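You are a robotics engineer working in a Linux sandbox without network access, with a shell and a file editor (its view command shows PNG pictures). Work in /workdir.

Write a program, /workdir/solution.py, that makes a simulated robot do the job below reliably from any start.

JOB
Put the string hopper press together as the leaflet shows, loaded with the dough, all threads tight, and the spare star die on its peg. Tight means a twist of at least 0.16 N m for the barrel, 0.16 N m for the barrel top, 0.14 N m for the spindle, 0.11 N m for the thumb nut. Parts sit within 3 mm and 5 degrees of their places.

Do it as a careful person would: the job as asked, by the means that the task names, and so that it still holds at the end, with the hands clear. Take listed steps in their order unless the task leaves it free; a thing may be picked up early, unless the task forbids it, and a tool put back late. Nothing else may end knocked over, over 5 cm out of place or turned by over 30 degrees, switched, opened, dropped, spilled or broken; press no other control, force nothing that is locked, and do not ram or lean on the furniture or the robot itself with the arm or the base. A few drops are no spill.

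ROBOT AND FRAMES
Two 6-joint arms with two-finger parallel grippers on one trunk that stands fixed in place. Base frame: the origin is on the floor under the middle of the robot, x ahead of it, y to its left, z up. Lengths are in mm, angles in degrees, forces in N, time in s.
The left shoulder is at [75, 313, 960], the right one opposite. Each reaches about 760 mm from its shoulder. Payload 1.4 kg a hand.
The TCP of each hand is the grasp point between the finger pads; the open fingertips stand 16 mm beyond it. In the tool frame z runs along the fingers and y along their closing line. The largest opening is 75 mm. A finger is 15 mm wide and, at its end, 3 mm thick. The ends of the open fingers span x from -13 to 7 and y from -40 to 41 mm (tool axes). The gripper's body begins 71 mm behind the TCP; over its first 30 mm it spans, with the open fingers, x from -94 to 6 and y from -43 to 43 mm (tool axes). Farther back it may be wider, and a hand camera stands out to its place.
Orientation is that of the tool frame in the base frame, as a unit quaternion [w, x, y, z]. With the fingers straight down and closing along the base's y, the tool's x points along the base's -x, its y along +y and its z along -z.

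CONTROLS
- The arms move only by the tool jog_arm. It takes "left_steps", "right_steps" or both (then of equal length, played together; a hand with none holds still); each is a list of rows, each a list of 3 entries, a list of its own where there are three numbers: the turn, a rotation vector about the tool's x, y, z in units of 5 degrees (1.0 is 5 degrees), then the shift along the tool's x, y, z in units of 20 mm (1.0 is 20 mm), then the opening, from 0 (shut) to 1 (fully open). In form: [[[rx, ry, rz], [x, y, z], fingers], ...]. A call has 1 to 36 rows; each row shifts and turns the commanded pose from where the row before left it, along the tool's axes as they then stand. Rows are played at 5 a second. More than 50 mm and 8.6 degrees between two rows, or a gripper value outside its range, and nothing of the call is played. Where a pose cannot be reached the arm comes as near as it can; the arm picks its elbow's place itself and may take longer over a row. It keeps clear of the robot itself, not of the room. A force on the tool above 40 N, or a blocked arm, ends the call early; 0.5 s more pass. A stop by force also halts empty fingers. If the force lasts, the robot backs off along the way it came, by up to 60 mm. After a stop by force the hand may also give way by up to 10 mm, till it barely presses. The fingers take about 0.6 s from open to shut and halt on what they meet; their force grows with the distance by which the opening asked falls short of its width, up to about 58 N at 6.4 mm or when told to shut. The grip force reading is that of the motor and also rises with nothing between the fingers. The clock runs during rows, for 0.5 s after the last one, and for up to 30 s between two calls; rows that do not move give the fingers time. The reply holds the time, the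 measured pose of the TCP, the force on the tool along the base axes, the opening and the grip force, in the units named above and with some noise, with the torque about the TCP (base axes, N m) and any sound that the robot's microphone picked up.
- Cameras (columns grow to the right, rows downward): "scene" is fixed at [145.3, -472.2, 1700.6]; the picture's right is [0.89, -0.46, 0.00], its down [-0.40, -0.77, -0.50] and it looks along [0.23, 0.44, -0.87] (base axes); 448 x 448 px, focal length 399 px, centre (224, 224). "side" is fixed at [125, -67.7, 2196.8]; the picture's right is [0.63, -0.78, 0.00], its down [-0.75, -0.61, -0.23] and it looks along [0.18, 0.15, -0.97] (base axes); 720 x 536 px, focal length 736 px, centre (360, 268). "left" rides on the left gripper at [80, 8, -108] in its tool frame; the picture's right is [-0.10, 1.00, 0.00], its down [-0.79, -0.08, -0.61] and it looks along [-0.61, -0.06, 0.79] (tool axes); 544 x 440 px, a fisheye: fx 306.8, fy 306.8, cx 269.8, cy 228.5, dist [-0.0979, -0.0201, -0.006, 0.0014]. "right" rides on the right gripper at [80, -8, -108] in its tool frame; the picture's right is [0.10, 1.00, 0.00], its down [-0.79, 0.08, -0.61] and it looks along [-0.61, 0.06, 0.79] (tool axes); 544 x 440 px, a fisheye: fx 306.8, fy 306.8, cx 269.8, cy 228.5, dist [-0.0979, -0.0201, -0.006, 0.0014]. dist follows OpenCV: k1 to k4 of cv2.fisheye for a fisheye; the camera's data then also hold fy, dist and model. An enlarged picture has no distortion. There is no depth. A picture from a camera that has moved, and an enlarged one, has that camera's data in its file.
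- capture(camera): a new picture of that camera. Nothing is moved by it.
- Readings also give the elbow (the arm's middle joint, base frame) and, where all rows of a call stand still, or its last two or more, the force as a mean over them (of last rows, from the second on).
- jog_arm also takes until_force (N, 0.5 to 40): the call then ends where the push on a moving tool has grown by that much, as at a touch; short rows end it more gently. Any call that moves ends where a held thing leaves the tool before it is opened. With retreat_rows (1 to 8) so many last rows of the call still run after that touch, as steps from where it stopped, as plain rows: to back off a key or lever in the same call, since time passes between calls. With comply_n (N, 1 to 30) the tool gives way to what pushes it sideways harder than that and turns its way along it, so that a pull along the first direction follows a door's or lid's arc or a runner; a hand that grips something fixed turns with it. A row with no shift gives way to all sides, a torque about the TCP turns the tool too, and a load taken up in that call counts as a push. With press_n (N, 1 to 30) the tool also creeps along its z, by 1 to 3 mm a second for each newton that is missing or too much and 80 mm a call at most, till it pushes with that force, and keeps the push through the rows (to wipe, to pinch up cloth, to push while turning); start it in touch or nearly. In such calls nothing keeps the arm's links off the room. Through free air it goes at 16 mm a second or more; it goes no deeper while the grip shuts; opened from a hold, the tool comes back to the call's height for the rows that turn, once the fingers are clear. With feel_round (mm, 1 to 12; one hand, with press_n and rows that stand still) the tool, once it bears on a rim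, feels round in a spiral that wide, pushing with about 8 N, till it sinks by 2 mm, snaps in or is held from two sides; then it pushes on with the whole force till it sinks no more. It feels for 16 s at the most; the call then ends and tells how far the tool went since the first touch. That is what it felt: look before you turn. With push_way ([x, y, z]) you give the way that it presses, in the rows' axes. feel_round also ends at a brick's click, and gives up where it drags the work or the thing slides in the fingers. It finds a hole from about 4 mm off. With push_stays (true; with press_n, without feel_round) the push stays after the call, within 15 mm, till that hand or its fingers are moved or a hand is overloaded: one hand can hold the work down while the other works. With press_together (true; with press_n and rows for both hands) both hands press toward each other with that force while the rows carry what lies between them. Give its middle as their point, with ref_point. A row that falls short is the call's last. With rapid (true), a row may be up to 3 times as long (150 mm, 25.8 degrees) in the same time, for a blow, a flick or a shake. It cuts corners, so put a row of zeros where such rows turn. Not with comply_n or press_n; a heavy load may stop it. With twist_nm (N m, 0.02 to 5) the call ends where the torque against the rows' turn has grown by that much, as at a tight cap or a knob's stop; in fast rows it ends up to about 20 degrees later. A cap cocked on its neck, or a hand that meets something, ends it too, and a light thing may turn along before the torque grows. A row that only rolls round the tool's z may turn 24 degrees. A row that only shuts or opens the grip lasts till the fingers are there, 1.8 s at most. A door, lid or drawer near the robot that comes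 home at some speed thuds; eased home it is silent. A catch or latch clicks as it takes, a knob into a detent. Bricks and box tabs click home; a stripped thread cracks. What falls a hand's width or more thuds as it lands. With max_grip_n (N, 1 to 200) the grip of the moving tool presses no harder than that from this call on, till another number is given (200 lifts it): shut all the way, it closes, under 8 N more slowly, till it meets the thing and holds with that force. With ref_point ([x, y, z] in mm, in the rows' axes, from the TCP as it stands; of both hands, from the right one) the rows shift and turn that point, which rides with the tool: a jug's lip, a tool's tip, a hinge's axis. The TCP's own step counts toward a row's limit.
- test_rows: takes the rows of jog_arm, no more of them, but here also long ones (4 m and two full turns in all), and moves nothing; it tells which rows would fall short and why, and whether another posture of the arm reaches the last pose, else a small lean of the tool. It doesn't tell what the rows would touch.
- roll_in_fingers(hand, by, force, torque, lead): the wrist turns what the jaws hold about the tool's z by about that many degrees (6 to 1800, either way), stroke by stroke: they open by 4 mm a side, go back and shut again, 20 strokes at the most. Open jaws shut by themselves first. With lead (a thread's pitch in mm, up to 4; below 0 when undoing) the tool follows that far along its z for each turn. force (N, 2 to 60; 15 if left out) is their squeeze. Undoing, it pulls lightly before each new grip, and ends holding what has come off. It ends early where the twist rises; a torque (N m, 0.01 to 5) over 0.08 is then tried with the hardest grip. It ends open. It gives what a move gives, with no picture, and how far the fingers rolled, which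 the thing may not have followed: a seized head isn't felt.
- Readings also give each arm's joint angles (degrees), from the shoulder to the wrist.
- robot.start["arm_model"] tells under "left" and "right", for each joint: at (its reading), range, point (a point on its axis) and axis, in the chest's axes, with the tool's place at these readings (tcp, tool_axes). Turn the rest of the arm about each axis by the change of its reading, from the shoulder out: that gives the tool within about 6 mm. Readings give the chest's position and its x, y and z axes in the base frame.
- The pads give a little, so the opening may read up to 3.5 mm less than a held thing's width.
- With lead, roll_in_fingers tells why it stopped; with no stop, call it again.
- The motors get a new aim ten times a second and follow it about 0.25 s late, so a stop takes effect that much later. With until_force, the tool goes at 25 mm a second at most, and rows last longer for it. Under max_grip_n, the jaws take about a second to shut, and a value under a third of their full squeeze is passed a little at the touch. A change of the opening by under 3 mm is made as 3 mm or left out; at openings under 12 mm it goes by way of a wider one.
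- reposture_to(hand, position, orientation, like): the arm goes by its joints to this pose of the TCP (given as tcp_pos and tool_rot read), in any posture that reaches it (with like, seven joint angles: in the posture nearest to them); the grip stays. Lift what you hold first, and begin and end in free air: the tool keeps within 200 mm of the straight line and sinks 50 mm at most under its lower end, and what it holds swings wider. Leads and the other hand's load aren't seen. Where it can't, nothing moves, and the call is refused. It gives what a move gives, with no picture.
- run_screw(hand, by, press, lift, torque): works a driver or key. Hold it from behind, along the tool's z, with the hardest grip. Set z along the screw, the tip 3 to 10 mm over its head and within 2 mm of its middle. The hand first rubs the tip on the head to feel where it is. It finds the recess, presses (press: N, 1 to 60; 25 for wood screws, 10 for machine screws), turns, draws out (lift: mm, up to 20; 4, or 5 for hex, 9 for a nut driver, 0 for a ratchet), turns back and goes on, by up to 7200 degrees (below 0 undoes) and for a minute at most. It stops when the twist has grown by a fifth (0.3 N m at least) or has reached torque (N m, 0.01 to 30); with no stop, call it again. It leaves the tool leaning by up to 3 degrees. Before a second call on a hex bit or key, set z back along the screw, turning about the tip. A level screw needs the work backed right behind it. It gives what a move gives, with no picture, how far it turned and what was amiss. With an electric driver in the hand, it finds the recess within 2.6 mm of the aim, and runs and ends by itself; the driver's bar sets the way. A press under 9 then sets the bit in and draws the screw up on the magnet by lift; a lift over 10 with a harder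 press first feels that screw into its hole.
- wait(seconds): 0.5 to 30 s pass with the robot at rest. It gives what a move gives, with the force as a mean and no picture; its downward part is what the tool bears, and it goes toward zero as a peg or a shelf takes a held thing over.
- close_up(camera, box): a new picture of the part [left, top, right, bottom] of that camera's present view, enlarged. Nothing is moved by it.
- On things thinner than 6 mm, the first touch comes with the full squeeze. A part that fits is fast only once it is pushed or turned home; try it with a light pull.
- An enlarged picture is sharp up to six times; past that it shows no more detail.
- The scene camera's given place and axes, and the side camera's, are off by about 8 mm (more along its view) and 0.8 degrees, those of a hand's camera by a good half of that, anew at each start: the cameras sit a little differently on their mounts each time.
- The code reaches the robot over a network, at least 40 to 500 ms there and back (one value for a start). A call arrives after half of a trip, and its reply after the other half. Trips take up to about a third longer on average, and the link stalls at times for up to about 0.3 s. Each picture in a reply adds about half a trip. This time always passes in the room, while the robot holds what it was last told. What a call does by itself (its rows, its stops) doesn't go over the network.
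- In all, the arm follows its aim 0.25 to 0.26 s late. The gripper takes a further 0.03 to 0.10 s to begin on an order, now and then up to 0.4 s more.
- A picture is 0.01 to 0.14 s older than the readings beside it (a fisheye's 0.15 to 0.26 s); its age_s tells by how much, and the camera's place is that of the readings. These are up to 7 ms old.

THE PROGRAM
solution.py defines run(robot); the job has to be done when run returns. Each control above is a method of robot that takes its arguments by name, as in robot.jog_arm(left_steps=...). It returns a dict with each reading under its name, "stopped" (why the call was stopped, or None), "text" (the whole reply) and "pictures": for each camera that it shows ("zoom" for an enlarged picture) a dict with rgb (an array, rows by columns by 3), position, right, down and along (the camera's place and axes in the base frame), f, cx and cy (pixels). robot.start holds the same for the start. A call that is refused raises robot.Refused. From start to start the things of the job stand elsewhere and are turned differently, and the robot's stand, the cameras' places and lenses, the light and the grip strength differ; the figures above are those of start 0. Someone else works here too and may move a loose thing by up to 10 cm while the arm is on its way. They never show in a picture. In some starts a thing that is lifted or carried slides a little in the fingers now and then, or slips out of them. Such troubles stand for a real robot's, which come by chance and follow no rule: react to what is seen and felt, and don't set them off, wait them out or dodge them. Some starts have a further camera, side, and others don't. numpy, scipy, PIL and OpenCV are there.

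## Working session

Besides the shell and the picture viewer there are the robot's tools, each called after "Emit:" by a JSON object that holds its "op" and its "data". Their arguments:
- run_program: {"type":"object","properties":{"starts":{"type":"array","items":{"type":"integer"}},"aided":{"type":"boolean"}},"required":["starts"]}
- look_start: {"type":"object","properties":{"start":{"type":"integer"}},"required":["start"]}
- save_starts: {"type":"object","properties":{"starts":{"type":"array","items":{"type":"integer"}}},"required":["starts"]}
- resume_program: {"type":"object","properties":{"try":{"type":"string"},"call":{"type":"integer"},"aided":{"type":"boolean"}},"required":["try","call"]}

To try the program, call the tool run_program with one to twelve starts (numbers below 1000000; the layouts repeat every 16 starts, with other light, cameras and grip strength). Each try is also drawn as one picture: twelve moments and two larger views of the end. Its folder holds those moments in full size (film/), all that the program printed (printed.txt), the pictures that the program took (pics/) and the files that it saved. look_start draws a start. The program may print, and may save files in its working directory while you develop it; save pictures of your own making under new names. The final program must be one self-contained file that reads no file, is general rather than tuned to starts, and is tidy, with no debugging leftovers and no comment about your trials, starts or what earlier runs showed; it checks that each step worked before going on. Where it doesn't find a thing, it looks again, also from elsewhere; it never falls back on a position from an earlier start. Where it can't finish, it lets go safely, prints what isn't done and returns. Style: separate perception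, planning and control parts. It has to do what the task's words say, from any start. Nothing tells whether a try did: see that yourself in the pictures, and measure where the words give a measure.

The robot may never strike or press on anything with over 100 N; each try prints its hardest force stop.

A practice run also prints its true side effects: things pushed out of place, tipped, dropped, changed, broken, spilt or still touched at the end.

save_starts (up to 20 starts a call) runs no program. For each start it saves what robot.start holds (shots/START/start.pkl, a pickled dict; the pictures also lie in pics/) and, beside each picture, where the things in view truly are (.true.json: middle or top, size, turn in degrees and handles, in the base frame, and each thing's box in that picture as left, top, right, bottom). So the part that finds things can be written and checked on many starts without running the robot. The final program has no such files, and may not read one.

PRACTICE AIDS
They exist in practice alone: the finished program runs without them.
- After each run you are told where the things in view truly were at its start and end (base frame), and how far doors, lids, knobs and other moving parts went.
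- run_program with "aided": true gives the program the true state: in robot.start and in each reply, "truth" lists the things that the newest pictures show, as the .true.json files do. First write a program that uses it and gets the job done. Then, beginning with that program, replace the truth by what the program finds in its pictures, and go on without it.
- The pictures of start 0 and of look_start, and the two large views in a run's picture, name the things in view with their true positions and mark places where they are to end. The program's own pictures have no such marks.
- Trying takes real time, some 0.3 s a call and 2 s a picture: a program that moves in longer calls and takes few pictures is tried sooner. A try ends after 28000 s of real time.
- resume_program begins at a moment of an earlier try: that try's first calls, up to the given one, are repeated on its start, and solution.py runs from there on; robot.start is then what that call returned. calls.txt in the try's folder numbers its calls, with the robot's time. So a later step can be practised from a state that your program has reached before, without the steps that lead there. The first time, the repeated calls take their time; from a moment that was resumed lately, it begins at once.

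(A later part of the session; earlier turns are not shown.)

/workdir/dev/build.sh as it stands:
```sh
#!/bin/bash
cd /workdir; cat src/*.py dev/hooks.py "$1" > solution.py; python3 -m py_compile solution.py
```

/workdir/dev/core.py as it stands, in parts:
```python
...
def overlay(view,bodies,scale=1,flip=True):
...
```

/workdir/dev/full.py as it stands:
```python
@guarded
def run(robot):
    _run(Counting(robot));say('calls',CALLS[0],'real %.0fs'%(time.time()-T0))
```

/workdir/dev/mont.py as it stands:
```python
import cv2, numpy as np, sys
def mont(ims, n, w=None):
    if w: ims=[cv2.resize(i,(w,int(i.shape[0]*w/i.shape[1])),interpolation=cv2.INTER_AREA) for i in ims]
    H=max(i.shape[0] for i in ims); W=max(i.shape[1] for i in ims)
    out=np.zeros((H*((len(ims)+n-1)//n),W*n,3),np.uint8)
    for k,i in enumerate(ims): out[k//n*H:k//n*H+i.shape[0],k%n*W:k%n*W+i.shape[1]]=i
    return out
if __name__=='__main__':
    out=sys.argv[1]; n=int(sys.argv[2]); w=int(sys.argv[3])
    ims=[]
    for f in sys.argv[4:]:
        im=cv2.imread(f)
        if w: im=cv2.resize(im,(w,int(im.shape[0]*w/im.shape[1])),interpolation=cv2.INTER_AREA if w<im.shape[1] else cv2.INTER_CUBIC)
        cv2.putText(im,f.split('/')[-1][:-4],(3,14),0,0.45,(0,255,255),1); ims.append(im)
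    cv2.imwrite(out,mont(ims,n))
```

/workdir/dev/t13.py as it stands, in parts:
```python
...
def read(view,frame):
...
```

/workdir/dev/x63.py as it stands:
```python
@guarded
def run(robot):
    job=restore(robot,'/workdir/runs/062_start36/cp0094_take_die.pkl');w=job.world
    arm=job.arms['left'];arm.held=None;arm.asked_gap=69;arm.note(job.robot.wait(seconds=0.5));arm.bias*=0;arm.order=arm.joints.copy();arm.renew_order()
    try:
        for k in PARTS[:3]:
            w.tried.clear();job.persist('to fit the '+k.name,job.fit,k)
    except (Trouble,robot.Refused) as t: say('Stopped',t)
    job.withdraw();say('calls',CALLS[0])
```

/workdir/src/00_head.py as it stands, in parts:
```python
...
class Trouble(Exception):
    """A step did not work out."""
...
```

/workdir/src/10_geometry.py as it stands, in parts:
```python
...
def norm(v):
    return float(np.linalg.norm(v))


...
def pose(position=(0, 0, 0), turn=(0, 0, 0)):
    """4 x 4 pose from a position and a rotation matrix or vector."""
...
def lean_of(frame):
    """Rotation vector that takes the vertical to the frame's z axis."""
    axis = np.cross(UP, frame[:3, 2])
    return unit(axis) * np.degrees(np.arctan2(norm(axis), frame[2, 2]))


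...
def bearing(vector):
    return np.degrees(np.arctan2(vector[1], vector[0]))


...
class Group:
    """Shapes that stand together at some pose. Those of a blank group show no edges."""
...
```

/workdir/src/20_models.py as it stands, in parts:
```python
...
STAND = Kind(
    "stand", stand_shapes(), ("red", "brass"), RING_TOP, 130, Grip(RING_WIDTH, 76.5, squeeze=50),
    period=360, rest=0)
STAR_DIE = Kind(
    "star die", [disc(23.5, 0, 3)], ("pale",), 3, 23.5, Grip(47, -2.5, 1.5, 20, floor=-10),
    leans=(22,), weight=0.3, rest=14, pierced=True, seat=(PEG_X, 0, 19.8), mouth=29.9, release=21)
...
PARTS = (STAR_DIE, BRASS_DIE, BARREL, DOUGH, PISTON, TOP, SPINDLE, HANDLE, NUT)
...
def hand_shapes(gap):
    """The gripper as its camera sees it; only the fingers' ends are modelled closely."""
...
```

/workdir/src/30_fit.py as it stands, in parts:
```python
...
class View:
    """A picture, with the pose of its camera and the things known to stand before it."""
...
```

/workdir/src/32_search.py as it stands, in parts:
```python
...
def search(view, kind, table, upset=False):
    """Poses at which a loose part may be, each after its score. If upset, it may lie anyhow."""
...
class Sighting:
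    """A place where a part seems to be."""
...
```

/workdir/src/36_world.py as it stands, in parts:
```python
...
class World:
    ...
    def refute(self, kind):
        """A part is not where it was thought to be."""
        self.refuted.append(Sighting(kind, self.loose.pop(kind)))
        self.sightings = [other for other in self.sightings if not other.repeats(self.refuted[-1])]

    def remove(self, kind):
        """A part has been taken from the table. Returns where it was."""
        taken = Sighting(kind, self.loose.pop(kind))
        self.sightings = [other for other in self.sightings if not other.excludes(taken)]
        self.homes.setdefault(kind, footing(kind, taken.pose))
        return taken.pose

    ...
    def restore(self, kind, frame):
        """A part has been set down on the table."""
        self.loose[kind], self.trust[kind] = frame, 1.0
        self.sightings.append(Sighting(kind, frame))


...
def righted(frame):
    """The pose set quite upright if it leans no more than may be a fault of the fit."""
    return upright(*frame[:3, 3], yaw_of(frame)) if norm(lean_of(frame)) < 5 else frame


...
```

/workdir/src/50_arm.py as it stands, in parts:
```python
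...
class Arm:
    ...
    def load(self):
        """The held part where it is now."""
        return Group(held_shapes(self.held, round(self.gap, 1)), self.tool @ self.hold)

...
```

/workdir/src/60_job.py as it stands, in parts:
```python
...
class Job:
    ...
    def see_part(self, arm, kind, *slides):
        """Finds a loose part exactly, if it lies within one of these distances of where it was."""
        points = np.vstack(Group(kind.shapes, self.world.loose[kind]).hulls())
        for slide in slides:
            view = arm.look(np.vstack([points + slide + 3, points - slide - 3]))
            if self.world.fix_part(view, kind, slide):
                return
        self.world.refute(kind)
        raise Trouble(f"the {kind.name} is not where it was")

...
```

View /tmp/m.jpg

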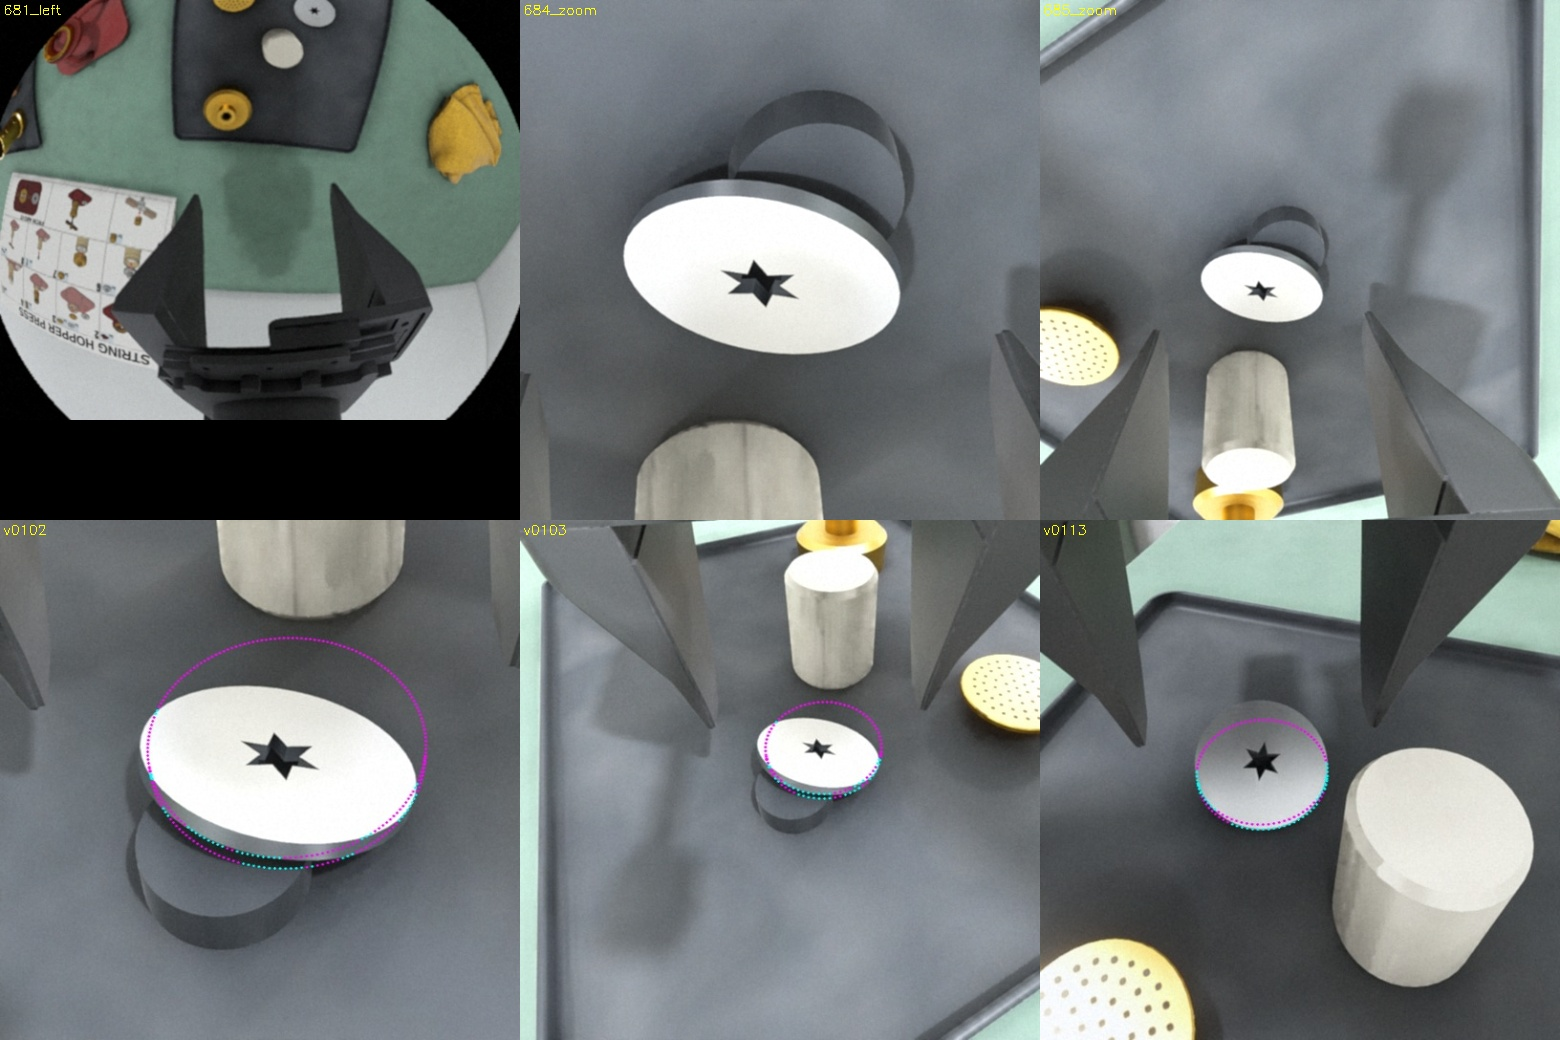

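```bash
cd /workdir; cat dev/core.py; cat dev/t22.py; head -40 dev/t30.py; cat dev/res.sh; cat dev/w.sh
```

```text
import glob,os,sys,pickle,json,time
_d=os.path.dirname(os.path.abspath(__file__))
for _f in sorted(glob.glob(_d+'/../src/*.py')): exec(compile(open(_f).read(),_f,'exec'))
np.set_printoptions(precision=2,suppress=True,linewidth=170)
from mont import mont
def overlay(view,bodies,scale=1,flip=True):
    im=cv2.resize(view.rgb[...,::-1],None,fx=scale,fy=scale,interpolation=cv2.INTER_CUBIC)
    for b in bodies:
        o=Outline(view,b,[x for x in [*view.screens,*bodies] if x is not b])
        if len(o)<1: continue
        _,px,n=o.place();way,w=o.offsets(3)
        for p,a,b in zip(px,way,w):
            cv2.circle(im,tuple(np.round(((p+0.5)*scale-0.5)*16).astype(int)),int(16*0.9),(255,255,0) if b>0 and abs(a)<1.5 else (255,0,255),-1,cv2.LINE_AA,4)
    return im[::-1,::-1].copy() if flip else im
def tool_of(r,h):
    q=r[h+'_tool_rot'];return pose(r[h+'_tcp_pos'],Rotation.from_quat([*q[1:],q[0]]).as_matrix())
TRUE={'stand':'press stand','dough':'dough roll'}
from core import *
KINDS={k.name:k for k in (STAND,*PARTS)}
def load(path):
    d=pickle.load(open(path,'rb'))
    class R: start=d['start']
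    job=Job(R);w=job.world;r=w.reckoner;r.errors,r.covariance,r.stand=d['rk'];w.bare=d['bare'];w.loose={KINDS[k]:v for k,v in d['loose'].items()}
    w.fitted={KINDS[k]:v for k,v in d['fitted'].items()};w.homes={KINDS[k]:v for k,v in d.get('homes',{}).items()}
    for h in SIDES:
        for k,v in d['arms'][h][0].items(): k in ('mount','joints','order','play') and setattr(job.arms[h],k,v)
    return job
if __name__=='__main__':
    job=load('/workdir/runs/056_start35/cp0628_take_top.pkl');w=job.world
    a=job.arms['left'];print(a.chain.low,a.chain.high)
    print({k.name:v.round() for k,v in w.homes.items()})
    for arm in job.arms.values():
      for place in w.level_places(TOP):
        print(arm.side,place.round(),round(norm((place-arm.foot)[:2])))
        for dy in (-120,-105,-90,-60,0,60,90,105,120):
            ok=[t for t in range(-60,66,5) if rate_posture(w,arm,place+UP*26,outward(arm,place)+dy,t,75,35,TOP)<np.inf]
            print('  ',dy,ok and (min(ok),max(ok)),end='')
        print()
from core import *
import collections
KINDS={k.name:k for k in PARTS};TRUE={'dough':'dough roll'}
S=collections.defaultdict(list)
for path in sorted(glob.glob('/workdir/runs/0[56][2345]_*/looks.pkl')):
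    if path.split('/')[-2][:3] not in('054','055','062'): continue
    f=open(path,'rb');L={};last=None
    while True:
        try: r=pickle.load(f)
        except EOFError: break
        L[r['n']]=r;last=r
    per=collections.defaultdict(list)
    for r in L.values():
        if not r['held'] or 'press stand' not in r['truth']: continue
        k=KINDS[r['held']];t=r['truth'].get(TRUE.get(k.name,k.name));s=r['truth']['press stand']
        body=r['tool']@r['hold'];seat=apply(r['stand'],(*k.seat[:2],0))
        if not t or norm((body[:3,3]-seat)[:2])>6 or abs(body[2,3]-seat[2]-k.mouth)>12: continue
        ring=np.array(s['centre'][:2])+(25+k.seat[0])*heading(s['yaw'])[:2]
        e=(np.array(t['centre'][:2])-ring)-(apply(body,UP*k.height/2)-seat)[:2];y=hand_yaw(r['tool'])
        per[k.name,r['side'][0],int(round(hand_tilt(r['tool'])/5)*5),int(round(y/30))].append([e@heading(y)[:2],e@heading(y+90)[:2]])
    for key,v in per.items():
        if len(v)>=2: S[key[0]].append((path.split('/')[-2][4:],key[1],key[2],len(v),np.mean(v,0)))
for k,v in S.items():
    a=np.array([x[-1] for x in v]);print(k,len(v),'mean',a.mean(0),'sd',a.std(0))
    if k in('barrel','cross handle'): print('   ',*['%s%s t%d n%d %.1f %.1f;'%(x[0][5:],*x[1:4],*x[4]) for x in v])
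#!/bin/bash
# usage: dev/res.sh runs/X/cpNNNN_....pkl [last part word]  -> solution.py goes on from that checkpoint
cat > /workdir/dev/res_driver.py <<P
@guarded
def run(robot):
    job=restore(robot,'/workdir/$1');last='$2'
    todo=[k for k in PARTS if k not in job.world.fitted]
    if '_place_' in '$1': todo=[list(job.world.fitted)[-1]]+todo
    try:
        if '_prepare_' in '$1': job.draw_stand_near()
        for k in todo:
            job.world.tried.clear();job.persist('to fit the '+k.name,job.fit,k)
            if last and k.name.endswith(last): break
    except (Trouble,robot.Refused) as t: say('Stopped',t)
    job.withdraw();say('calls',CALLS[0])
P
/workdir/dev/build.sh dev/res_driver.py
#!/bin/bash
grep "WATCH\|TROUBLE\|TEXT\|CLAIMS examine" /workdir/runs/$1/dev.log | grep -v "None \[.hardest press\|reposture_to None\|see_thread\|WATCH fit\|WATCH screw\|WATCH place\|TROUBLE fit\|TROUBLE place\|step_back" | cut -c1-${2:-140}
```

```bash
cd /workdir; cat > dev/t34.py <<'E'
from core import *
KINDS={k.name:k for k in (STAND,*PARTS)}
def looks(run):
    f=open(f'/workdir/runs/{run}/looks.pkl','rb');L={}
    while True:
        try: r=pickle.load(f)
        except EOFError: break
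        L[r['n']]=r
    return L
def picture(run,r):
    for p in sorted(glob.glob(f'/workdir/runs/{run}/pics/*.json')):
        d=json.load(open(p))
        if 'position' in d and np.allclose(d['position'],r['position'],atol=0.06) and abs(d['f']-r['f'])<0.1 and np.allclose([d['cx']-.5,d['cy']-.5],r['centre'],atol=.1):
            d['rgb']=cv2.imread(p[:-5]+'.png')[...,::-1].copy();v=View(d,r['pose']);v.screens=[Group(hand_shapes(r['gap']),r['tool'])];return v
if __name__=='__main__':
    run='063_start36';L=looks(run);ims=[]
    for n in (99,102,103,112,113,123):
        r=L[n];v=picture(run,r);t=time.time()
        found=sorted(search(v,STAR_DIE,r['stand'][2,3],True),key=lambda x:-x[0])
        print(n,'%.1fs'%(time.time()-t),[('%.2f'%s,round(norm(lean_of(f))),round(bearing(f[:3,2])),f[:3,3].round().tolist()) for s,f in found[:4]])
        if found: cv2.imwrite(f'/tmp/o{n}.jpg',overlay(v,[Group(STAR_DIE.shapes,found[0][1])]))
E
python3 dev/t34.py
```

```text
99 0.4s [('0.89', 3, -101, [354.0, 451.0, 732.0]), ('0.84', 21, -151, [355.0, 451.0, 731.0]), ('0.38', 1, -169, [419.0, 425.0, 732.0]), ('0.36', 21, -135, [419.0, 425.0, 730.0])]
102 6.8s [('0.90', 23, -53, [351.0, 451.0, 731.0]), ('0.56', 28, 110, [410.0, 416.0, 729.0]), ('0.55', 27, 106, [409.0, 416.0, 730.0]), ('0.54', 27, 108, [409.0, 416.0, 730.0])]
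103 2.8s [('0.88', 23, -53, [351.0, 451.0, 731.0]), ('0.87', 23, -53, [351.0, 451.0, 731.0]), ('0.87', 23, -53, [351.0, 451.0, 731.0]), ('0.74', 20, -57, [348.0, 452.0, 733.0])]
112 3.3s [('0.78', 23, -53, [351.0, 449.0, 731.0]), ('0.72', 23, -53, [351.0, 449.0, 731.0]), ('0.12', 22, -85, [404.0, 440.0, 730.0]), ('0.10', 22, -61, [404.0, 440.0, 730.0])]
113 3.6s [('1.00', 2, -145, [347.0, 357.0, 731.0]), ('0.96', 23, -54, [351.0, 449.0, 731.0]), ('0.96', 23, -54, [351.0, 449.0, 731.0]), ('0.88', 23, -54, [351.0, 449.0, 731.0])]
123 6.2s []
```

```bash
cd /workdir; python3 - <<'E'
import sys
sys.path.insert(0,'/workdir/dev'); from ed import *
sub('src/36_world.py','''    def remove(self, kind):''','''    def rethink(self, view, kind):
        """A close picture does not show a part as expected. It may lie there another way up."""
        expected = Sighting(kind, self.loose[kind])
        self.refute(kind)
        found = [Sighting(kind, righted(frame), score)
                 for score, frame in search(view, kind, self.table, True)
                 if score > 0.7 and frame[:3, 2] @ expected.pose[:3, 2] < 0.98]
        found = [other for other in found if norm(other.middle - expected.middle) < 35]
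        if found:
            self.restore(kind, max(found, key=lambda other: other.score).pose)

    def remove(self, kind):''')
sub('src/60_job.py','''        self.world.refute(kind)
        raise Trouble(f"the {kind.name} is not where it was")''','''        self.world.rethink(view, kind)
        raise Trouble(f"the {kind.name} is not as it was")''')
E
dev/build.sh dev/x63.py
```

```text
(no output)
```

Emit:
{"op": "resume_program", "data": {"try": "062_start36", "call": 625, "aided": true}}

```text
start 36: the program ran to its end; ended at 948 s after 147 calls; force stops 0; side effects: none; picture: runs/064_start36/film.png
truly, at the start (base frame, mm): press stand middle [437.0, 146.0, 761.0], turned 25.0 degrees; brass die middle [367.0, 351.0, 735.0], turned -89.0 degrees; star die middle [366.0, 456.0, 735.0], turned -89.0 degrees; dough roll middle [430.0, 410.0, 751.0], turned -108.0 degrees; piston middle [365.0, -53.0, 736.0], turned -90.0 degrees; cross handle middle [440.0, -104.0, 731.0], turned -90.0 degrees; barrel middle [520.0, -54.0, 765.0], turned -90.0 degrees; barrel top middle [526.0, 357.0, 742.0], turned -63.0 degrees; spindle middle [519.0, -159.0, 769.0], turned -90.0 degrees; thumb nut middle [364.0, -158.0, 736.0], turned -90.0 degrees; parts tray middle [431.0, 412.0, 727.0], turned -89.0 degrees; parts tray middle [439.0, -114.0, 733.0], turned -90.0 degrees; leaflet middle [771.0, 58.0, 853.0], turned -98.0 degrees
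truly, at the end (base frame, mm): press stand middle [359.0, 132.0, 761.0], turned 20.0 degrees; brass die middle [382.0, 141.0, 800.0], turned -157.0 degrees; star die middle [298.0, 110.0, 741.0], turned 57.0 degrees; dough roll middle [430.0, 407.0, 751.0], turned -107.0 degrees; piston middle [365.0, -53.0, 736.0], turned -90.0 degrees; cross handle middle [440.0, -104.0, 731.0], turned -90.0 degrees; barrel middle [382.0, 140.0, 831.0], turned -13.0 degrees; barrel top middle [526.0, 356.0, 742.0], turned -62.0 degrees; spindle middle [519.0, -159.0, 769.0], turned -90.0 degrees; thumb nut middle [364.0, -158.0, 736.0], turned -90.0 degrees; parts tray middle [431.0, 409.0, 727.0], turned -89.0 degrees; parts tray middle [439.0, -114.0, 733.0], turned -90.0 degrees; yellow t-shirt middle [482.0, 750.0, 742.0], its own corners (two of the hem, then the upper outer ends) [[431.0, 727.0, 723.0], [486.0, 756.0, 722.0], [515.0, 688.0, 721.0], [438.0, 865.0, 721.0]], the middle of its top edge [528.0, 785.0, 722.0], 22% lying open
Attempt 1 to fit the star die failed: the star die is not as it was.
calls 241
```

```bash
cd /workdir; cp -r src dev/old/src_1330; dev/build.sh dev/full.py; python3 -c "import ast;ast.parse(open('solution.py').read())"
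```

```text
(no output)
```

Emit:
{"op": "run_program", "data": {"starts": [59,74,72,68,70,73,65,64], "aided": true}}

```text
start 59: the program ran to its end; ended at 1386 s after 712 calls; force stops 0; side effects: none; picture: runs/065_start59/film.png
truly, at the start (base frame, mm): press stand middle [514.0, 171.0, 761.0], turned 19.0 degrees; brass die middle [415.0, 355.0, 735.0], turned -90.0 degrees; star die middle [415.0, 460.0, 735.0], turned -90.0 degrees; dough roll middle [536.0, 488.0, 751.0], turned 91.0 degrees; piston middle [410.0, -51.0, 736.0], turned -89.0 degrees; cross handle middle [487.0, -99.0, 731.0], turned -89.0 degrees; barrel middle [565.0, -47.0, 765.0], turned -89.0 degrees; barrel top middle [530.0, 384.0, 742.0], turned -80.0 degrees; spindle middle [568.0, -152.0, 769.0], turned -89.0 degrees; thumb nut middle [413.0, -156.0, 736.0], turned -89.0 degrees; parts tray middle [480.0, 415.0, 727.0], turned -90.0 degrees
truly, at the end (base frame, mm): press stand middle [401.0, 122.0, 761.0], turned 21.0 degrees; brass die middle [424.0, 132.0, 800.0], turned -123.0 degrees; star die middle [341.0, 99.0, 741.0], turned -154.0 degrees; dough roll middle [424.0, 131.0, 829.0], turned 50.0 degrees; piston middle [425.0, 131.0, 868.0], turned -69.0 degrees; cross handle middle [424.0, 131.0, 961.0], turned -45.0 degrees; barrel middle [425.0, 131.0, 831.0], turned -21.0 degrees; barrel top middle [425.0, 131.0, 880.0], turned -58.0 degrees; spindle middle [425.0, 131.0, 927.0], turned -45.0 degrees; thumb nut middle [425.0, 131.0, 974.0], turned -16.0 degrees; parts tray middle [480.0, 415.0, 727.0], turned -90.0 degrees; parts tray middle [487.0, -109.0, 733.0], turned -89.0 degrees
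Attempt 1 to fit the star die failed: a move was stopped: stopped in row 7 (left hand): the held thing left the tool; the commanded pose is now the measured one.
The press is together, and the star die is on its peg.
calls 712 real 1754s

start 74: the program ran to its end; ended at 1497 s after 829 calls; force stops 0; side effects: none; picture: runs/065_start74/film.png
truly, at the start (base frame, mm): press stand middle [582.0, -41.0, 761.0], turned -111.0 degrees; brass die middle [415.0, 155.0, 735.0], turned -90.0 degrees; star die middle [415.0, 260.0, 735.0], turned -90.0 degrees; dough roll middle [555.0, 287.0, 751.0], turned -38.0 degrees; piston middle [400.0, -246.0, 736.0], turned -88.0 degrees; cross handle middle [477.0, -293.0, 731.0], turned -88.0 degrees; barrel middle [555.0, -240.0, 765.0], turned -88.0 degrees; barrel top middle [590.0, 141.0, 742.0], turned 56.0 degrees; spindle middle [559.0, -345.0, 769.0], turned -88.0 degrees; thumb nut middle [404.0, -351.0, 736.0], turned -88.0 degrees; yellow t-shirt middle [532.0, 550.0, 742.0], its own corners (two of the hem, then the upper outer ends) [[481.0, 526.0, 723.0], [536.0, 556.0, 722.0], [565.0, 488.0, 721.0], [488.0, 665.0, 721.0]], the middle of its top edge [577.0, 585.0, 722.0], 22% lying open; parts tray middle [480.0, 215.0, 727.0], turned -90.0 degrees; parts tray middle [477.0, -303.0, 733.0], turned -88.0 degrees
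truly, at the end (base frame, mm): press stand middle [407.0, -36.0, 761.0], turned -147.0 degrees; brass die middle [387.0, -50.0, 800.0], turned -113.0 degrees; star die middle [460.0, -1.0, 741.0], turned -82.0 degrees; dough roll middle [387.0, -51.0, 829.0], turned -81.0 degrees; piston middle [385.0, -49.0, 868.0], turned -59.0 degrees; cross handle middle [386.0, -50.0, 961.0], turned 11.0 degrees; barrel middle [386.0, -50.0, 831.0], turned 3.0 degrees; barrel top middle [386.0, -50.0, 880.0], turned 77.0 degrees; spindle middle [386.0, -50.0, 927.0], turned 12.0 degrees; thumb nut middle [386.0, -50.0, 974.0], turned 150.0 degrees; parts tray middle [477.0, -303.0, 733.0], turned -88.0 degrees; yellow t-shirt middle [532.0, 550.0, 742.0], its own corners (two of the hem, then the upper outer ends) [[481.0, 526.0, 723.0], [536.0, 556.0, 722.0], [565.0, 488.0, 721.0], [488.0, 665.0, 721.0]], the middle of its top edge [577.0, 585.0, 722.0], 22% lying open; parts tray middle [480.0, 215.0, 727.0], turned -90.0 degrees
Attempt 1 to fit the thumb nut failed: a move was stopped: stopped in row 5 (right hand): the held thing left the tool; the commanded pose is now the measured one.
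The press is together, and the star die is on its peg.
calls 829 real 1820s

start 72: the program ran to its end; ended at 1506 s after 778 calls; force stops 0; side effects: none; picture: runs/065_start72/film.png
truly, at the start (base frame, mm): press stand middle [573.0, 78.0, 761.0], turned 6.0 degrees; brass die middle [424.0, 261.0, 735.0], turned -87.0 degrees; star die middle [419.0, 366.0, 735.0], turned -87.0 degrees; dough roll middle [609.0, 389.0, 751.0], turned -113.0 degrees; piston middle [403.0, -140.0, 736.0], turned -96.0 degrees; cross handle middle [473.0, -198.0, 731.0], turned -96.0 degrees; barrel middle [558.0, -156.0, 765.0], turned -96.0 degrees; barrel top middle [518.0, 359.0, 742.0], turned 180.0 degrees; spindle middle [547.0, -260.0, 769.0], turned -96.0 degrees; thumb nut middle [393.0, -245.0, 736.0], turned -96.0 degrees; parts tray middle [486.0, 325.0, 727.0], turned -87.0 degrees; parts tray middle [472.0, -208.0, 733.0], turned -96.0 degrees; yellow t-shirt middle [532.0, 650.0, 742.0], its own corners (two of the hem, then the upper outer ends) [[481.0, 626.0, 723.0], [536.0, 656.0, 722.0], [565.0, 588.0, 721.0], [488.0, 765.0, 721.0]], the middle of its top edge [578.0, 685.0, 722.0], 22% lying open
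truly, at the end (base frame, mm): press stand middle [405.0, 32.0, 761.0], turned 11.0 degrees; brass die middle [429.0, 37.0, 800.0], turned -24.0 degrees; star die middle [342.0, 20.0, 741.0], turned -99.0 degrees; dough roll middle [432.0, 36.0, 829.0], turned -158.0 degrees; piston middle [430.0, 37.0, 868.0], turned -78.0 degrees; cross handle middle [430.0, 37.0, 961.0], turned -124.0 degrees; barrel middle [430.0, 37.0, 831.0], turned -29.0 degrees; barrel top middle [430.0, 37.0, 880.0], turned -174.0 degrees; spindle middle [430.0, 37.0, 927.0], turned -32.0 degrees; thumb nut middle [430.0, 37.0, 974.0], turned -52.0 degrees; parts tray middle [486.0, 325.0, 727.0], turned -87.0 degrees; parts tray middle [472.0, -208.0, 733.0], turned -96.0 degrees; yellow t-shirt middle [532.0, 650.0, 742.0], its own corners (two of the hem, then the upper outer ends) [[481.0, 626.0, 723.0], [536.0, 656.0, 722.0], [565.0, 588.0, 721.0], [488.0, 765.0, 721.0]], the middle of its top edge [578.0, 685.0, 722.0], 22% lying open
Attempt 1 to fit the brass die failed: a move was stopped: stopped in row 7 (left hand): the held thing left the tool; the commanded pose is now the measured one.
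Attempt 2 to fit the brass die failed: a move was stopped: stopped in row 6 (left hand): the held thing left the tool; the commanded pose is now the measured one.
The press is together, and the star die is on its peg.
calls 778 real 1852s

start 68: the program ran to its end; ended at 1225 s after 625 calls; force stops 0; side effects: none; picture: runs/065_start68/film.png
truly, at the start (base frame, mm): press stand middle [437.0, 146.0, 761.0], turned 25.0 degrees; brass die middle [367.0, 351.0, 735.0], turned -89.0 degrees; star die middle [366.0, 456.0, 735.0], turned -89.0 degrees; dough roll middle [430.0, 410.0, 751.0], turned -108.0 degrees; piston middle [365.0, -53.0, 736.0], turned -90.0 degrees; cross handle middle [440.0, -104.0, 731.0], turned -90.0 degrees; barrel middle [520.0, -54.0, 765.0], turned -90.0 degrees; barrel top middle [526.0, 357.0, 742.0], turned -63.0 degrees; spindle middle [519.0, -159.0, 769.0], turned -90.0 degrees; thumb nut middle [364.0, -158.0, 736.0], turned -90.0 degrees; parts tray middle [431.0, 412.0, 727.0], turned -89.0 degrees; parts tray middle [439.0, -114.0, 733.0], turned -90.0 degrees
truly, at the end (base frame, mm): press stand middle [348.0, 132.0, 761.0], turned 16.0 degrees; brass die middle [372.0, 139.0, 800.0], turned -159.0 degrees; star die middle [286.0, 114.0, 741.0], turned 156.0 degrees; dough roll middle [374.0, 137.0, 829.0], turned -152.0 degrees; piston middle [373.0, 139.0, 868.0], turned -69.0 degrees; cross handle middle [372.0, 139.0, 961.0], turned -24.0 degrees; barrel middle [372.0, 139.0, 831.0], turned -18.0 degrees; barrel top middle [372.0, 139.0, 880.0], turned -35.0 degrees; spindle middle [372.0, 139.0, 927.0], turned -24.0 degrees; thumb nut middle [372.0, 139.0, 974.0], turned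 2.0 degrees; parts tray middle [431.0, 412.0, 727.0], turned -89.0 degrees; parts tray middle [439.0, -114.0, 733.0], turned -90.0 degrees; yellow t-shirt middle [482.0, 750.0, 742.0], its own corners (two of the hem, then the upper outer ends) [[431.0, 727.0, 723.0], [486.0, 756.0, 722.0], [515.0, 688.0, 721.0], [438.0, 865.0, 721.0]], the middle of its top edge [528.0, 785.0, 722.0], 22% lying open
The press is together, and the star die is on its peg.
calls 625 real 1595s

start 70: the program ran to its end; ended at 1423 s after 743 calls; force stops 0; side effects: none; picture: runs/065_start70/film.png
truly, at the start (base frame, mm): press stand middle [500.0, 110.0, 761.0], turned 93.0 degrees; brass die middle [412.0, 320.0, 735.0], turned -89.0 degrees; star die middle [411.0, 425.0, 735.0], turned -89.0 degrees; dough roll middle [561.0, 414.0, 751.0], turned -116.0 degrees; piston middle [393.0, -106.0, 736.0], turned -88.0 degrees; cross handle middle [469.0, -153.0, 731.0], turned -88.0 degrees; barrel middle [547.0, -101.0, 765.0], turned -88.0 degrees; barrel top middle [514.0, 323.0, 742.0], turned -18.0 degrees; spindle middle [550.0, -206.0, 769.0], turned -88.0 degrees; thumb nut middle [395.0, -211.0, 736.0], turned -88.0 degrees; parts tray middle [477.0, 381.0, 727.0], turned -89.0 degrees; parts tray middle [469.0, -163.0, 733.0], turned -88.0 degrees; yellow t-shirt middle [532.0, 700.0, 742.0], its own corners (two of the hem, then the upper outer ends) [[481.0, 676.0, 723.0], [536.0, 706.0, 722.0], [565.0, 638.0, 721.0], [488.0, 815.0, 721.0]], the middle of its top edge [578.0, 735.0, 722.0], 22% lying open
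truly, at the end (base frame, mm): press stand middle [393.0, 83.0, 761.0], turned 105.0 degrees; brass die middle [386.0, 107.0, 800.0], turned -122.0 degrees; star die middle [409.0, 22.0, 741.0], turned -144.0 degrees; dough roll middle [388.0, 107.0, 829.0], turned -154.0 degrees; piston middle [386.0, 108.0, 868.0], turned -73.0 degrees; cross handle middle [386.0, 107.0, 961.0], turned -27.0 degrees; barrel middle [386.0, 107.0, 831.0], turned -28.0 degrees; barrel top middle [386.0, 107.0, 880.0], turned 8.0 degrees; spindle middle [386.0, 107.0, 927.0], turned -27.0 degrees; thumb nut middle [386.0, 107.0, 974.0], turned -26.0 degrees; parts tray middle [477.0, 381.0, 727.0], turned -89.0 degrees; parts tray middle [469.0, -163.0, 733.0], turned -88.0 degrees; yellow t-shirt middle [532.0, 700.0, 742.0], its own corners (two of the hem, then the upper outer ends) [[481.0, 676.0, 723.0], [536.0, 706.0, 722.0], [565.0, 638.0, 721.0], [488.0, 815.0, 721.0]], the middle of its top edge [578.0, 735.0, 722.0], 22% lying open
Attempt 1 to fit the piston failed: a move was stopped: stopped in row 6 (left hand): the held thing left the tool; the commanded pose is now the measured one.
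Attempt 1 to fit the cross handle failed: a move was stopped: stopped in row 4 (right hand): the held thing left the tool; the commanded pose is now the measured one.
The press is together, and the star die is on its peg.
calls 743 real 1820s

start 73: the program ran to its end; ended at 1605 s after 783 calls; force stops 0; side effects: none; picture: runs/065_start73/film.png
truly, at the start (base frame, mm): press stand middle [520.0, 152.0, 761.0], turned -103.0 degrees; brass die middle [368.0, 375.0, 735.0], turned -85.0 degrees; star die middle [359.0, 480.0, 735.0], turned -85.0 degrees; dough roll middle [496.0, 452.0, 751.0], turned 43.0 degrees; piston middle [335.0, -73.0, 736.0], turned -81.0 degrees; cross handle middle [417.0, -111.0, 731.0], turned -81.0 degrees; barrel middle [489.0, -49.0, 765.0], turned -81.0 degrees; barrel top middle [457.0, 348.0, 742.0], turned -107.0 degrees; spindle middle [504.0, -153.0, 769.0], turned -81.0 degrees; thumb nut middle [351.0, -176.0, 736.0], turned -81.0 degrees; parts tray middle [418.0, -121.0, 733.0], turned -81.0 degrees; parts tray middle [427.0, 441.0, 727.0], turned -85.0 degrees; leaflet middle [783.0, 233.0, 853.0], turned -93.0 degrees
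truly, at the end (base frame, mm): press stand middle [328.0, 107.0, 761.0], turned -101.0 degrees; brass die middle [324.0, 82.0, 800.0], turned -135.0 degrees; star die middle [339.0, 170.0, 741.0], turned -76.0 degrees; dough roll middle [325.0, 82.0, 829.0], turned -13.0 degrees; piston middle [323.0, 83.0, 868.0], turned -65.0 degrees; cross handle middle [323.0, 82.0, 961.0], turned -123.0 degrees; barrel middle [323.0, 82.0, 831.0], turned 5.0 degrees; barrel top middle [323.0, 82.0, 880.0], turned -94.0 degrees; spindle middle [323.0, 82.0, 927.0], turned -33.0 degrees; thumb nut middle [323.0, 82.0, 974.0], turned -18.0 degrees; parts tray middle [427.0, 441.0, 727.0], turned -85.0 degrees; parts tray middle [418.0, -121.0, 733.0], turned -81.0 degrees
Attempt 1 to fit the spindle failed: a move was stopped: stopped in row 7 (right hand): the held thing left the tool; the commanded pose is now the measured one.
The press is together, and the star die is on its peg.
calls 783 real 1930s

start 65: the program ran to its end; ended at 1457 s after 773 calls; force stops 0; side effects: none; picture: runs/065_start65/film.png
truly, at the start (base frame, mm): press stand middle [513.0, 50.0, 761.0], turned -79.0 degrees; brass die middle [312.0, 243.0, 735.0], turned -87.0 degrees; star die middle [307.0, 348.0, 735.0], turned -87.0 degrees; dough roll middle [386.0, 327.0, 751.0], turned -103.0 degrees; piston middle [303.0, -156.0, 736.0], turned -88.0 degrees; cross handle middle [380.0, -203.0, 731.0], turned -88.0 degrees; barrel middle [457.0, -150.0, 765.0], turned -88.0 degrees; barrel top middle [432.0, 233.0, 742.0], turned 72.0 degrees; spindle middle [462.0, -255.0, 769.0], turned -88.0 degrees; thumb nut middle [307.0, -261.0, 736.0], turned -88.0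 degrees; parts tray middle [374.0, 306.0, 727.0], turned -87.0 degrees; parts tray middle [380.0, -213.0, 733.0], turned -88.0 degrees; leaflet middle [720.0, 109.0, 853.0], turned -92.0 degrees
truly, at the end (base frame, mm): press stand middle [331.0, 34.0, 761.0], turned -87.0 degrees; brass die middle [332.0, 10.0, 800.0], turned -121.0 degrees; star die middle [327.0, 98.0, 741.0], turned -46.0 degrees; dough roll middle [330.0, 9.0, 829.0], turned 175.0 degrees; piston middle [332.0, 9.0, 868.0], turned -66.0 degrees; cross handle middle [332.0, 10.0, 961.0], turned -171.0 degrees; barrel middle [332.0, 9.0, 831.0], turned 2.0 degrees; barrel top middle [332.0, 9.0, 880.0], turned 95.0 degrees; spindle middle [332.0, 9.0, 927.0], turned 11.0 degrees; thumb nut middle [332.0, 9.0, 974.0], turned -41.0 degrees; parts tray middle [374.0, 306.0, 727.0], turned -87.0 degrees; parts tray middle [380.0, -213.0, 733.0], turned -88.0 degrees; yellow t-shirt middle [432.0, 650.0, 742.0], its own corners (two of the hem, then the upper outer ends) [[381.0, 627.0, 723.0], [436.0, 656.0, 722.0], [465.0, 588.0, 721.0], [388.0, 765.0, 721.0]], the middle of its top edge [478.0, 685.0, 722.0], 22% lying open
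Attempt 1 to fit the dough failed: a move was stopped: stopped in row 6 (left hand): the held thing left the tool; the commanded pose is now the measured one.
The press is together, and the star die is on its peg.
calls 773 real 1859s

start 64: the program ran to its end; ended at 1464 s after 703 calls; force stops 0; side effects: none; picture: runs/065_start64/film.png
truly, at the start (base frame, mm): press stand middle [520.0, 114.0, 761.0], turned 172.0 degrees; brass die middle [444.0, 320.0, 735.0], turned -93.0 degrees; star die middle [449.0, 424.0, 735.0], turned -93.0 degrees; dough roll middle [569.0, 418.0, 751.0], turned -93.0 degrees; piston middle [403.0, -112.0, 736.0], turned -83.0 degrees; cross handle middle [483.0, -152.0, 731.0], turned -83.0 degrees; barrel middle [556.0, -93.0, 765.0], turned -83.0 degrees; barrel top middle [590.0, 335.0, 742.0], turned -64.0 degrees; spindle middle [569.0, -197.0, 769.0], turned -83.0 degrees; thumb nut middle [416.0, -216.0, 736.0], turned -83.0 degrees; parts tray middle [512.0, 376.0, 727.0], turned -93.0 degrees
truly, at the end (base frame, mm): press stand middle [394.0, 71.0, 761.0], turned 173.0 degrees; brass die middle [369.0, 73.0, 800.0], turned -134.0 degrees; star die middle [457.0, 63.0, 741.0], turned -141.0 degrees; dough roll middle [369.0, 72.0, 829.0], turned -140.0 degrees; piston middle [370.0, 74.0, 868.0], turned -60.0 degrees; cross handle middle [369.0, 74.0, 961.0], turned -105.0 degrees; barrel middle [369.0, 74.0, 831.0], turned 9.0 degrees; barrel top middle [369.0, 74.0, 880.0], turned -52.0 degrees; spindle middle [369.0, 74.0, 927.0], turned -15.0 degrees; thumb nut middle [369.0, 74.0, 974.0], turned -35.0 degrees; parts tray middle [512.0, 376.0, 727.0], turned -93.0 degrees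; parts tray middle [484.0, -162.0, 733.0], turned -83.0 degrees; yellow t-shirt middle [532.0, 700.0, 742.0], its own corners (two of the hem, then the upper outer ends) [[481.0, 676.0, 723.0], [536.0, 706.0, 722.0], [565.0, 638.0, 721.0], [488.0, 815.0, 721.0]], the middle of its top edge [578.0, 735.0, 722.0], 22% lying open
The press is together, and the star die is on its peg.
calls 703 real 1756s
```

```bash
cd /workdir; for s in 59 74 72 68 70 73 65 64; do echo "== $s"; grep -c "line_up\|settle" runs/065_start$s/dev.log; grep "TROUBLE" runs/065_start$s/dev.log | grep -v "TROUBLE fit\|TROUBLE place" | cut -c1-170; grep "TEXT" runs/065_start$s/dev.log | grep -v "hardest press\|reposture_to None\|held thing\|twist" | cut -c1-200 | head -5; done
```

```text
== 59
136
[86] TROUBLE bring star die a move was stopped: stopped in row 7 (left hand): the held thing left the tool; the commanded pose is now the measured one ([415.0, 430.0, 731
== 74
200
[636] TROUBLE bring thumb nut a move was stopped: stopped in row 5 (right hand): the held thing left the tool; the commanded pose is now the measured one ([400.0, -322.0,
== 72
147
[117] TROUBLE bring brass die a move was stopped: stopped in row 7 (left hand): the held thing left the tool; the commanded pose is now the measured one ([431.0, 236.0, 7
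[136] TROUBLE bring brass die a move was stopped: stopped in row 6 (left hand): the held thing left the tool; the commanded pose is now the measured one ([433.0, 229.0, 7
== 68
118
== 70
121
[283] TROUBLE take piston a move was stopped: stopped in row 6 (left hand): the held thing left the tool; the commanded pose is now the measured one ([390.0, -103.0, 736.
[544] TROUBLE bring cross handle a move was stopped: stopped in row 4 (right hand): the held thing left the tool; the commanded pose is now the measured one ([471.0, -133
[158] TEXT jog_arm stopped in row 14 (right hand): the torque grew by the amount asked; the commanded pose is now the measured one ['stopped in row 14 (right hand): the torque grew by the amount asked
== 73
135
[439] TROUBLE take spindle a move was stopped: stopped in row 7 (right hand): the held thing left the tool; the commanded pose is now the measured one ([504.0, -154.0, 76
== 65
115
[318] TROUBLE take dough a move was stopped: stopped in row 6 (left hand): the held thing left the tool; the commanded pose is now the measured one ([386.0, 327.0, 751.0]
== 64
143
```

View /workdir/runs/065_start74/film.png

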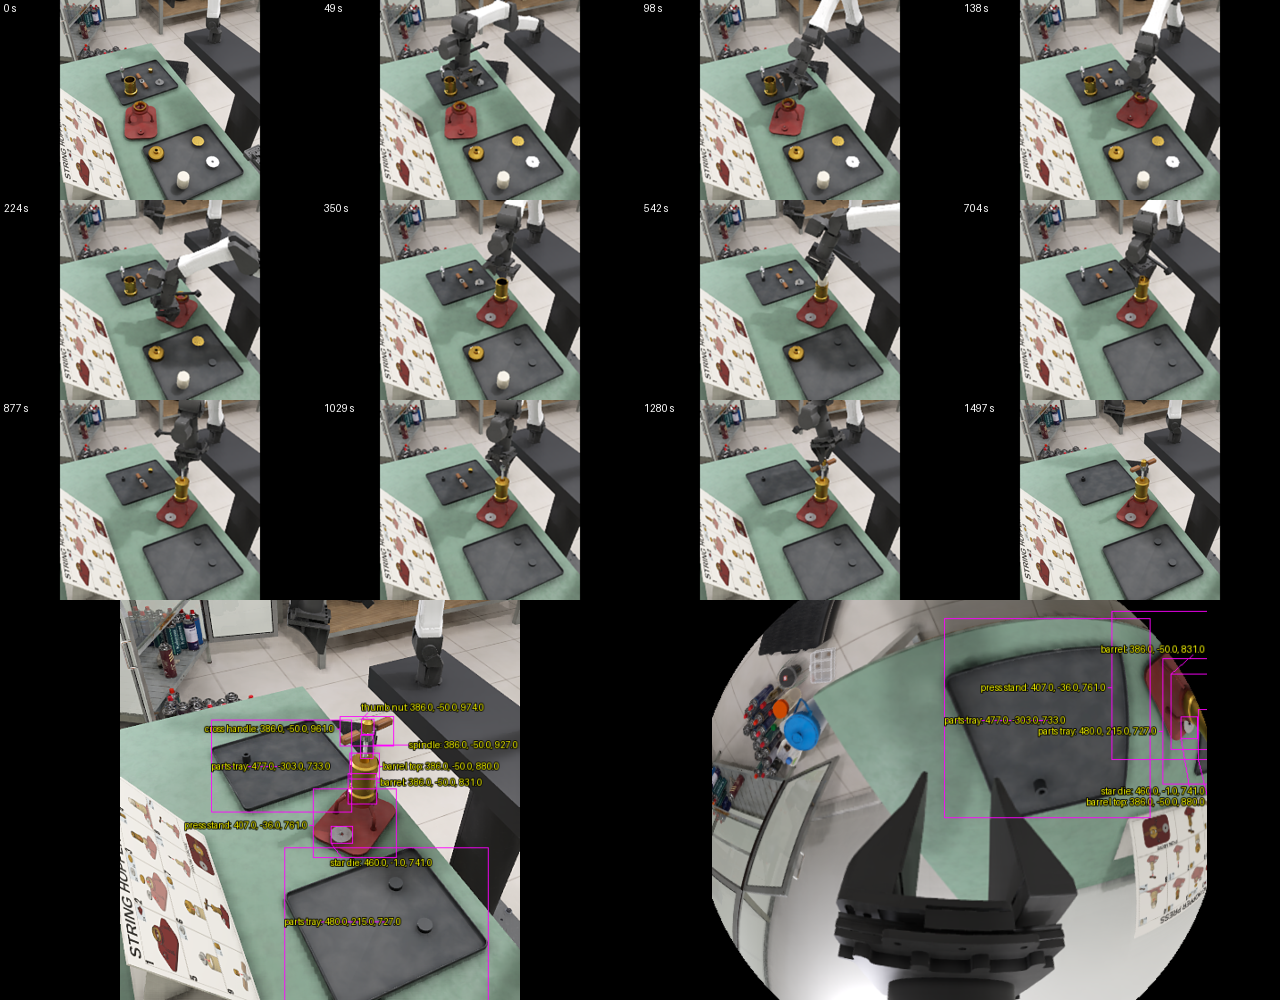

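```bash
cd /workdir; ls runs/065_start74 | grep -v "^v[0-9]\|^cp"; tail -3 runs/065_start74/calls.txt | cut -c1-300; cat > dev/tw.py <<'E'
import sys,re,glob
for d in sys.argv[1:]:
    out=[];tw=[];idle=[]
    for l in open(d+'/dev.log'):
        m=re.search(r' m \[(.*), (.*), (.*)\]',l)
        if 'swing<turn' in l and m:
            mv=re.search(r'mv \[(.*?)\]',l).group(1).split()
            tw.append((float(m.group(3)),float(mv[5])))
        if 'WATCH tighten' in l and 'True' in l:
            name=l.split('WATCH tighten ')[1].split(' est')[0]
            big=[t for t,mv in tw if abs(mv)>25];small=[t for t,mv in tw[-14:] if abs(mv)<25]
            idl=sorted(big)[len(big)//2] if big else 0
            out.append('%s idle %.2f last %s'%(name,idl,' '.join('%.2f'%(t-idl) for t in small[-9:])));tw=[]
    print(d);print(*('   '+o for o in out),sep='\n')
E
python3 dev/tw.py runs/065_*
```

```text
calls.txt
dev.log
film
film.png
looks.pkl
pics
printed.txt
raw.log
solution.py
827 1491.1 s jog_arm
828 1491.9 s reposture_to
829 1496.7 s jog_arm
runs/065_start59
   barrel idle 0.09 last 0.17 0.19 0.22 0.23 0.26 0.24 0.31 0.29 0.00
   barrel top idle 0.08 last 0.17 0.19 0.19 0.21 0.25 0.23 0.28 0.32 0.00
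   spindle idle 0.08 last 0.22 0.23 0.15 0.15 0.16 0.21 0.20 0.25 -0.01
   thumb nut idle 0.08 last 0.23 0.28 0.26 0.25 0.28 0.27 0.30 0.33 0.03
runs/065_start64
   barrel idle 0.06 last 0.22 0.19 0.19 0.19 0.24 0.24 0.30 0.28 0.05
   barrel top idle 0.08 last 0.17 0.17 0.19 0.24 0.22 0.27 0.29 0.31 -0.02
   spindle idle 0.07 last 0.21 0.28 0.25 0.26 0.23 0.26 0.31 0.29 -0.06
   thumb nut idle 0.07 last 0.17 0.25 0.28 0.25 0.26 0.27 0.29 0.33 -0.03
runs/065_start65
   barrel idle 0.11 last 0.16 0.20 0.19 0.21 0.27 0.26 0.27 0.38 0.00
   barrel top idle 0.10 last 0.16 0.17 0.13 0.21 0.22 0.26 0.26 0.29 -0.04
   spindle idle 0.06 last 0.24 0.27 0.18 0.20 0.25 0.28 0.26 0.35 0.02
   thumb nut idle 0.07 last 0.08 0.08 0.13 0.20 0.20 0.24 0.29 0.31 0.07
runs/065_start68
   barrel idle 0.06 last 0.15 0.16 0.20 0.22 0.22 0.26 0.28 0.33 0.02
   barrel top idle 0.09 last 0.17 0.16 0.16 0.25 0.25 0.25 0.30 0.30 -0.02
   spindle idle 0.06 last 0.17 0.17 0.21 0.26 0.23 0.24 0.30 0.31 0.03
   thumb nut idle 0.07 last 0.21 0.24 0.21 0.13 0.09 0.06 0.12 0.13 -0.10
runs/065_start70
   barrel idle 0.07 last 0.13 0.20 0.23 0.24 0.28 0.25 0.28 0.40 0.08
   barrel top idle 0.09 last 0.10 0.14 0.19 0.16 0.23 0.25 0.31 0.29 -0.07
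   spindle idle 0.05 last 0.20 0.25 0.20 0.27 0.19 0.28 0.26 0.30 -0.07
   thumb nut idle 0.04 last 0.25 0.27 0.20 0.14 0.15 0.16 0.24 0.28 -0.01
runs/065_start72
   barrel idle 0.06 last 0.12 0.17 0.15 0.16 0.19 0.24 0.26 0.32 -0.06
   barrel top idle 0.10 last 0.28 0.25 0.26 0.24 0.29 0.25 0.30 0.56 0.27
   spindle idle 0.06 last 0.19 0.12 0.18 0.25 0.24 0.23 0.27 0.34 0.07
   thumb nut idle 0.05 last 0.22 0.27 0.22 0.22 0.16 0.18 0.14 0.13 -0.18
runs/065_start73
   barrel idle 0.09 last 0.16 0.21 0.19 0.24 0.24 0.24 0.25 0.32 -0.01
   barrel top idle 0.11 last 0.17 0.17 0.24 0.26 0.26 0.26 0.29 0.29 -0.09
   spindle idle 0.08 last 0.22 0.18 0.23 0.22 0.24 0.21 0.32 0.42 0.05
   thumb nut idle 0.07 last 0.09 0.13 0.19 0.21 0.21 0.25 0.28 0.30 0.04
runs/065_start74
   barrel idle 0.08 last 0.17 0.21 0.19 0.21 0.24 0.27 0.30 0.32 -0.04
   barrel top idle 0.10 last 0.23 0.25 0.24 0.23 0.19 0.24 0.26 0.23 -0.06
   spindle idle 0.07 last 0.23 0.28 0.22 0.26 0.27 0.25 0.31 0.30 0.05
   thumb nut idle 0.07 last 0.20 0.16 0.14 0.06 0.09 0.09 0.16 0.20 -0.08
```

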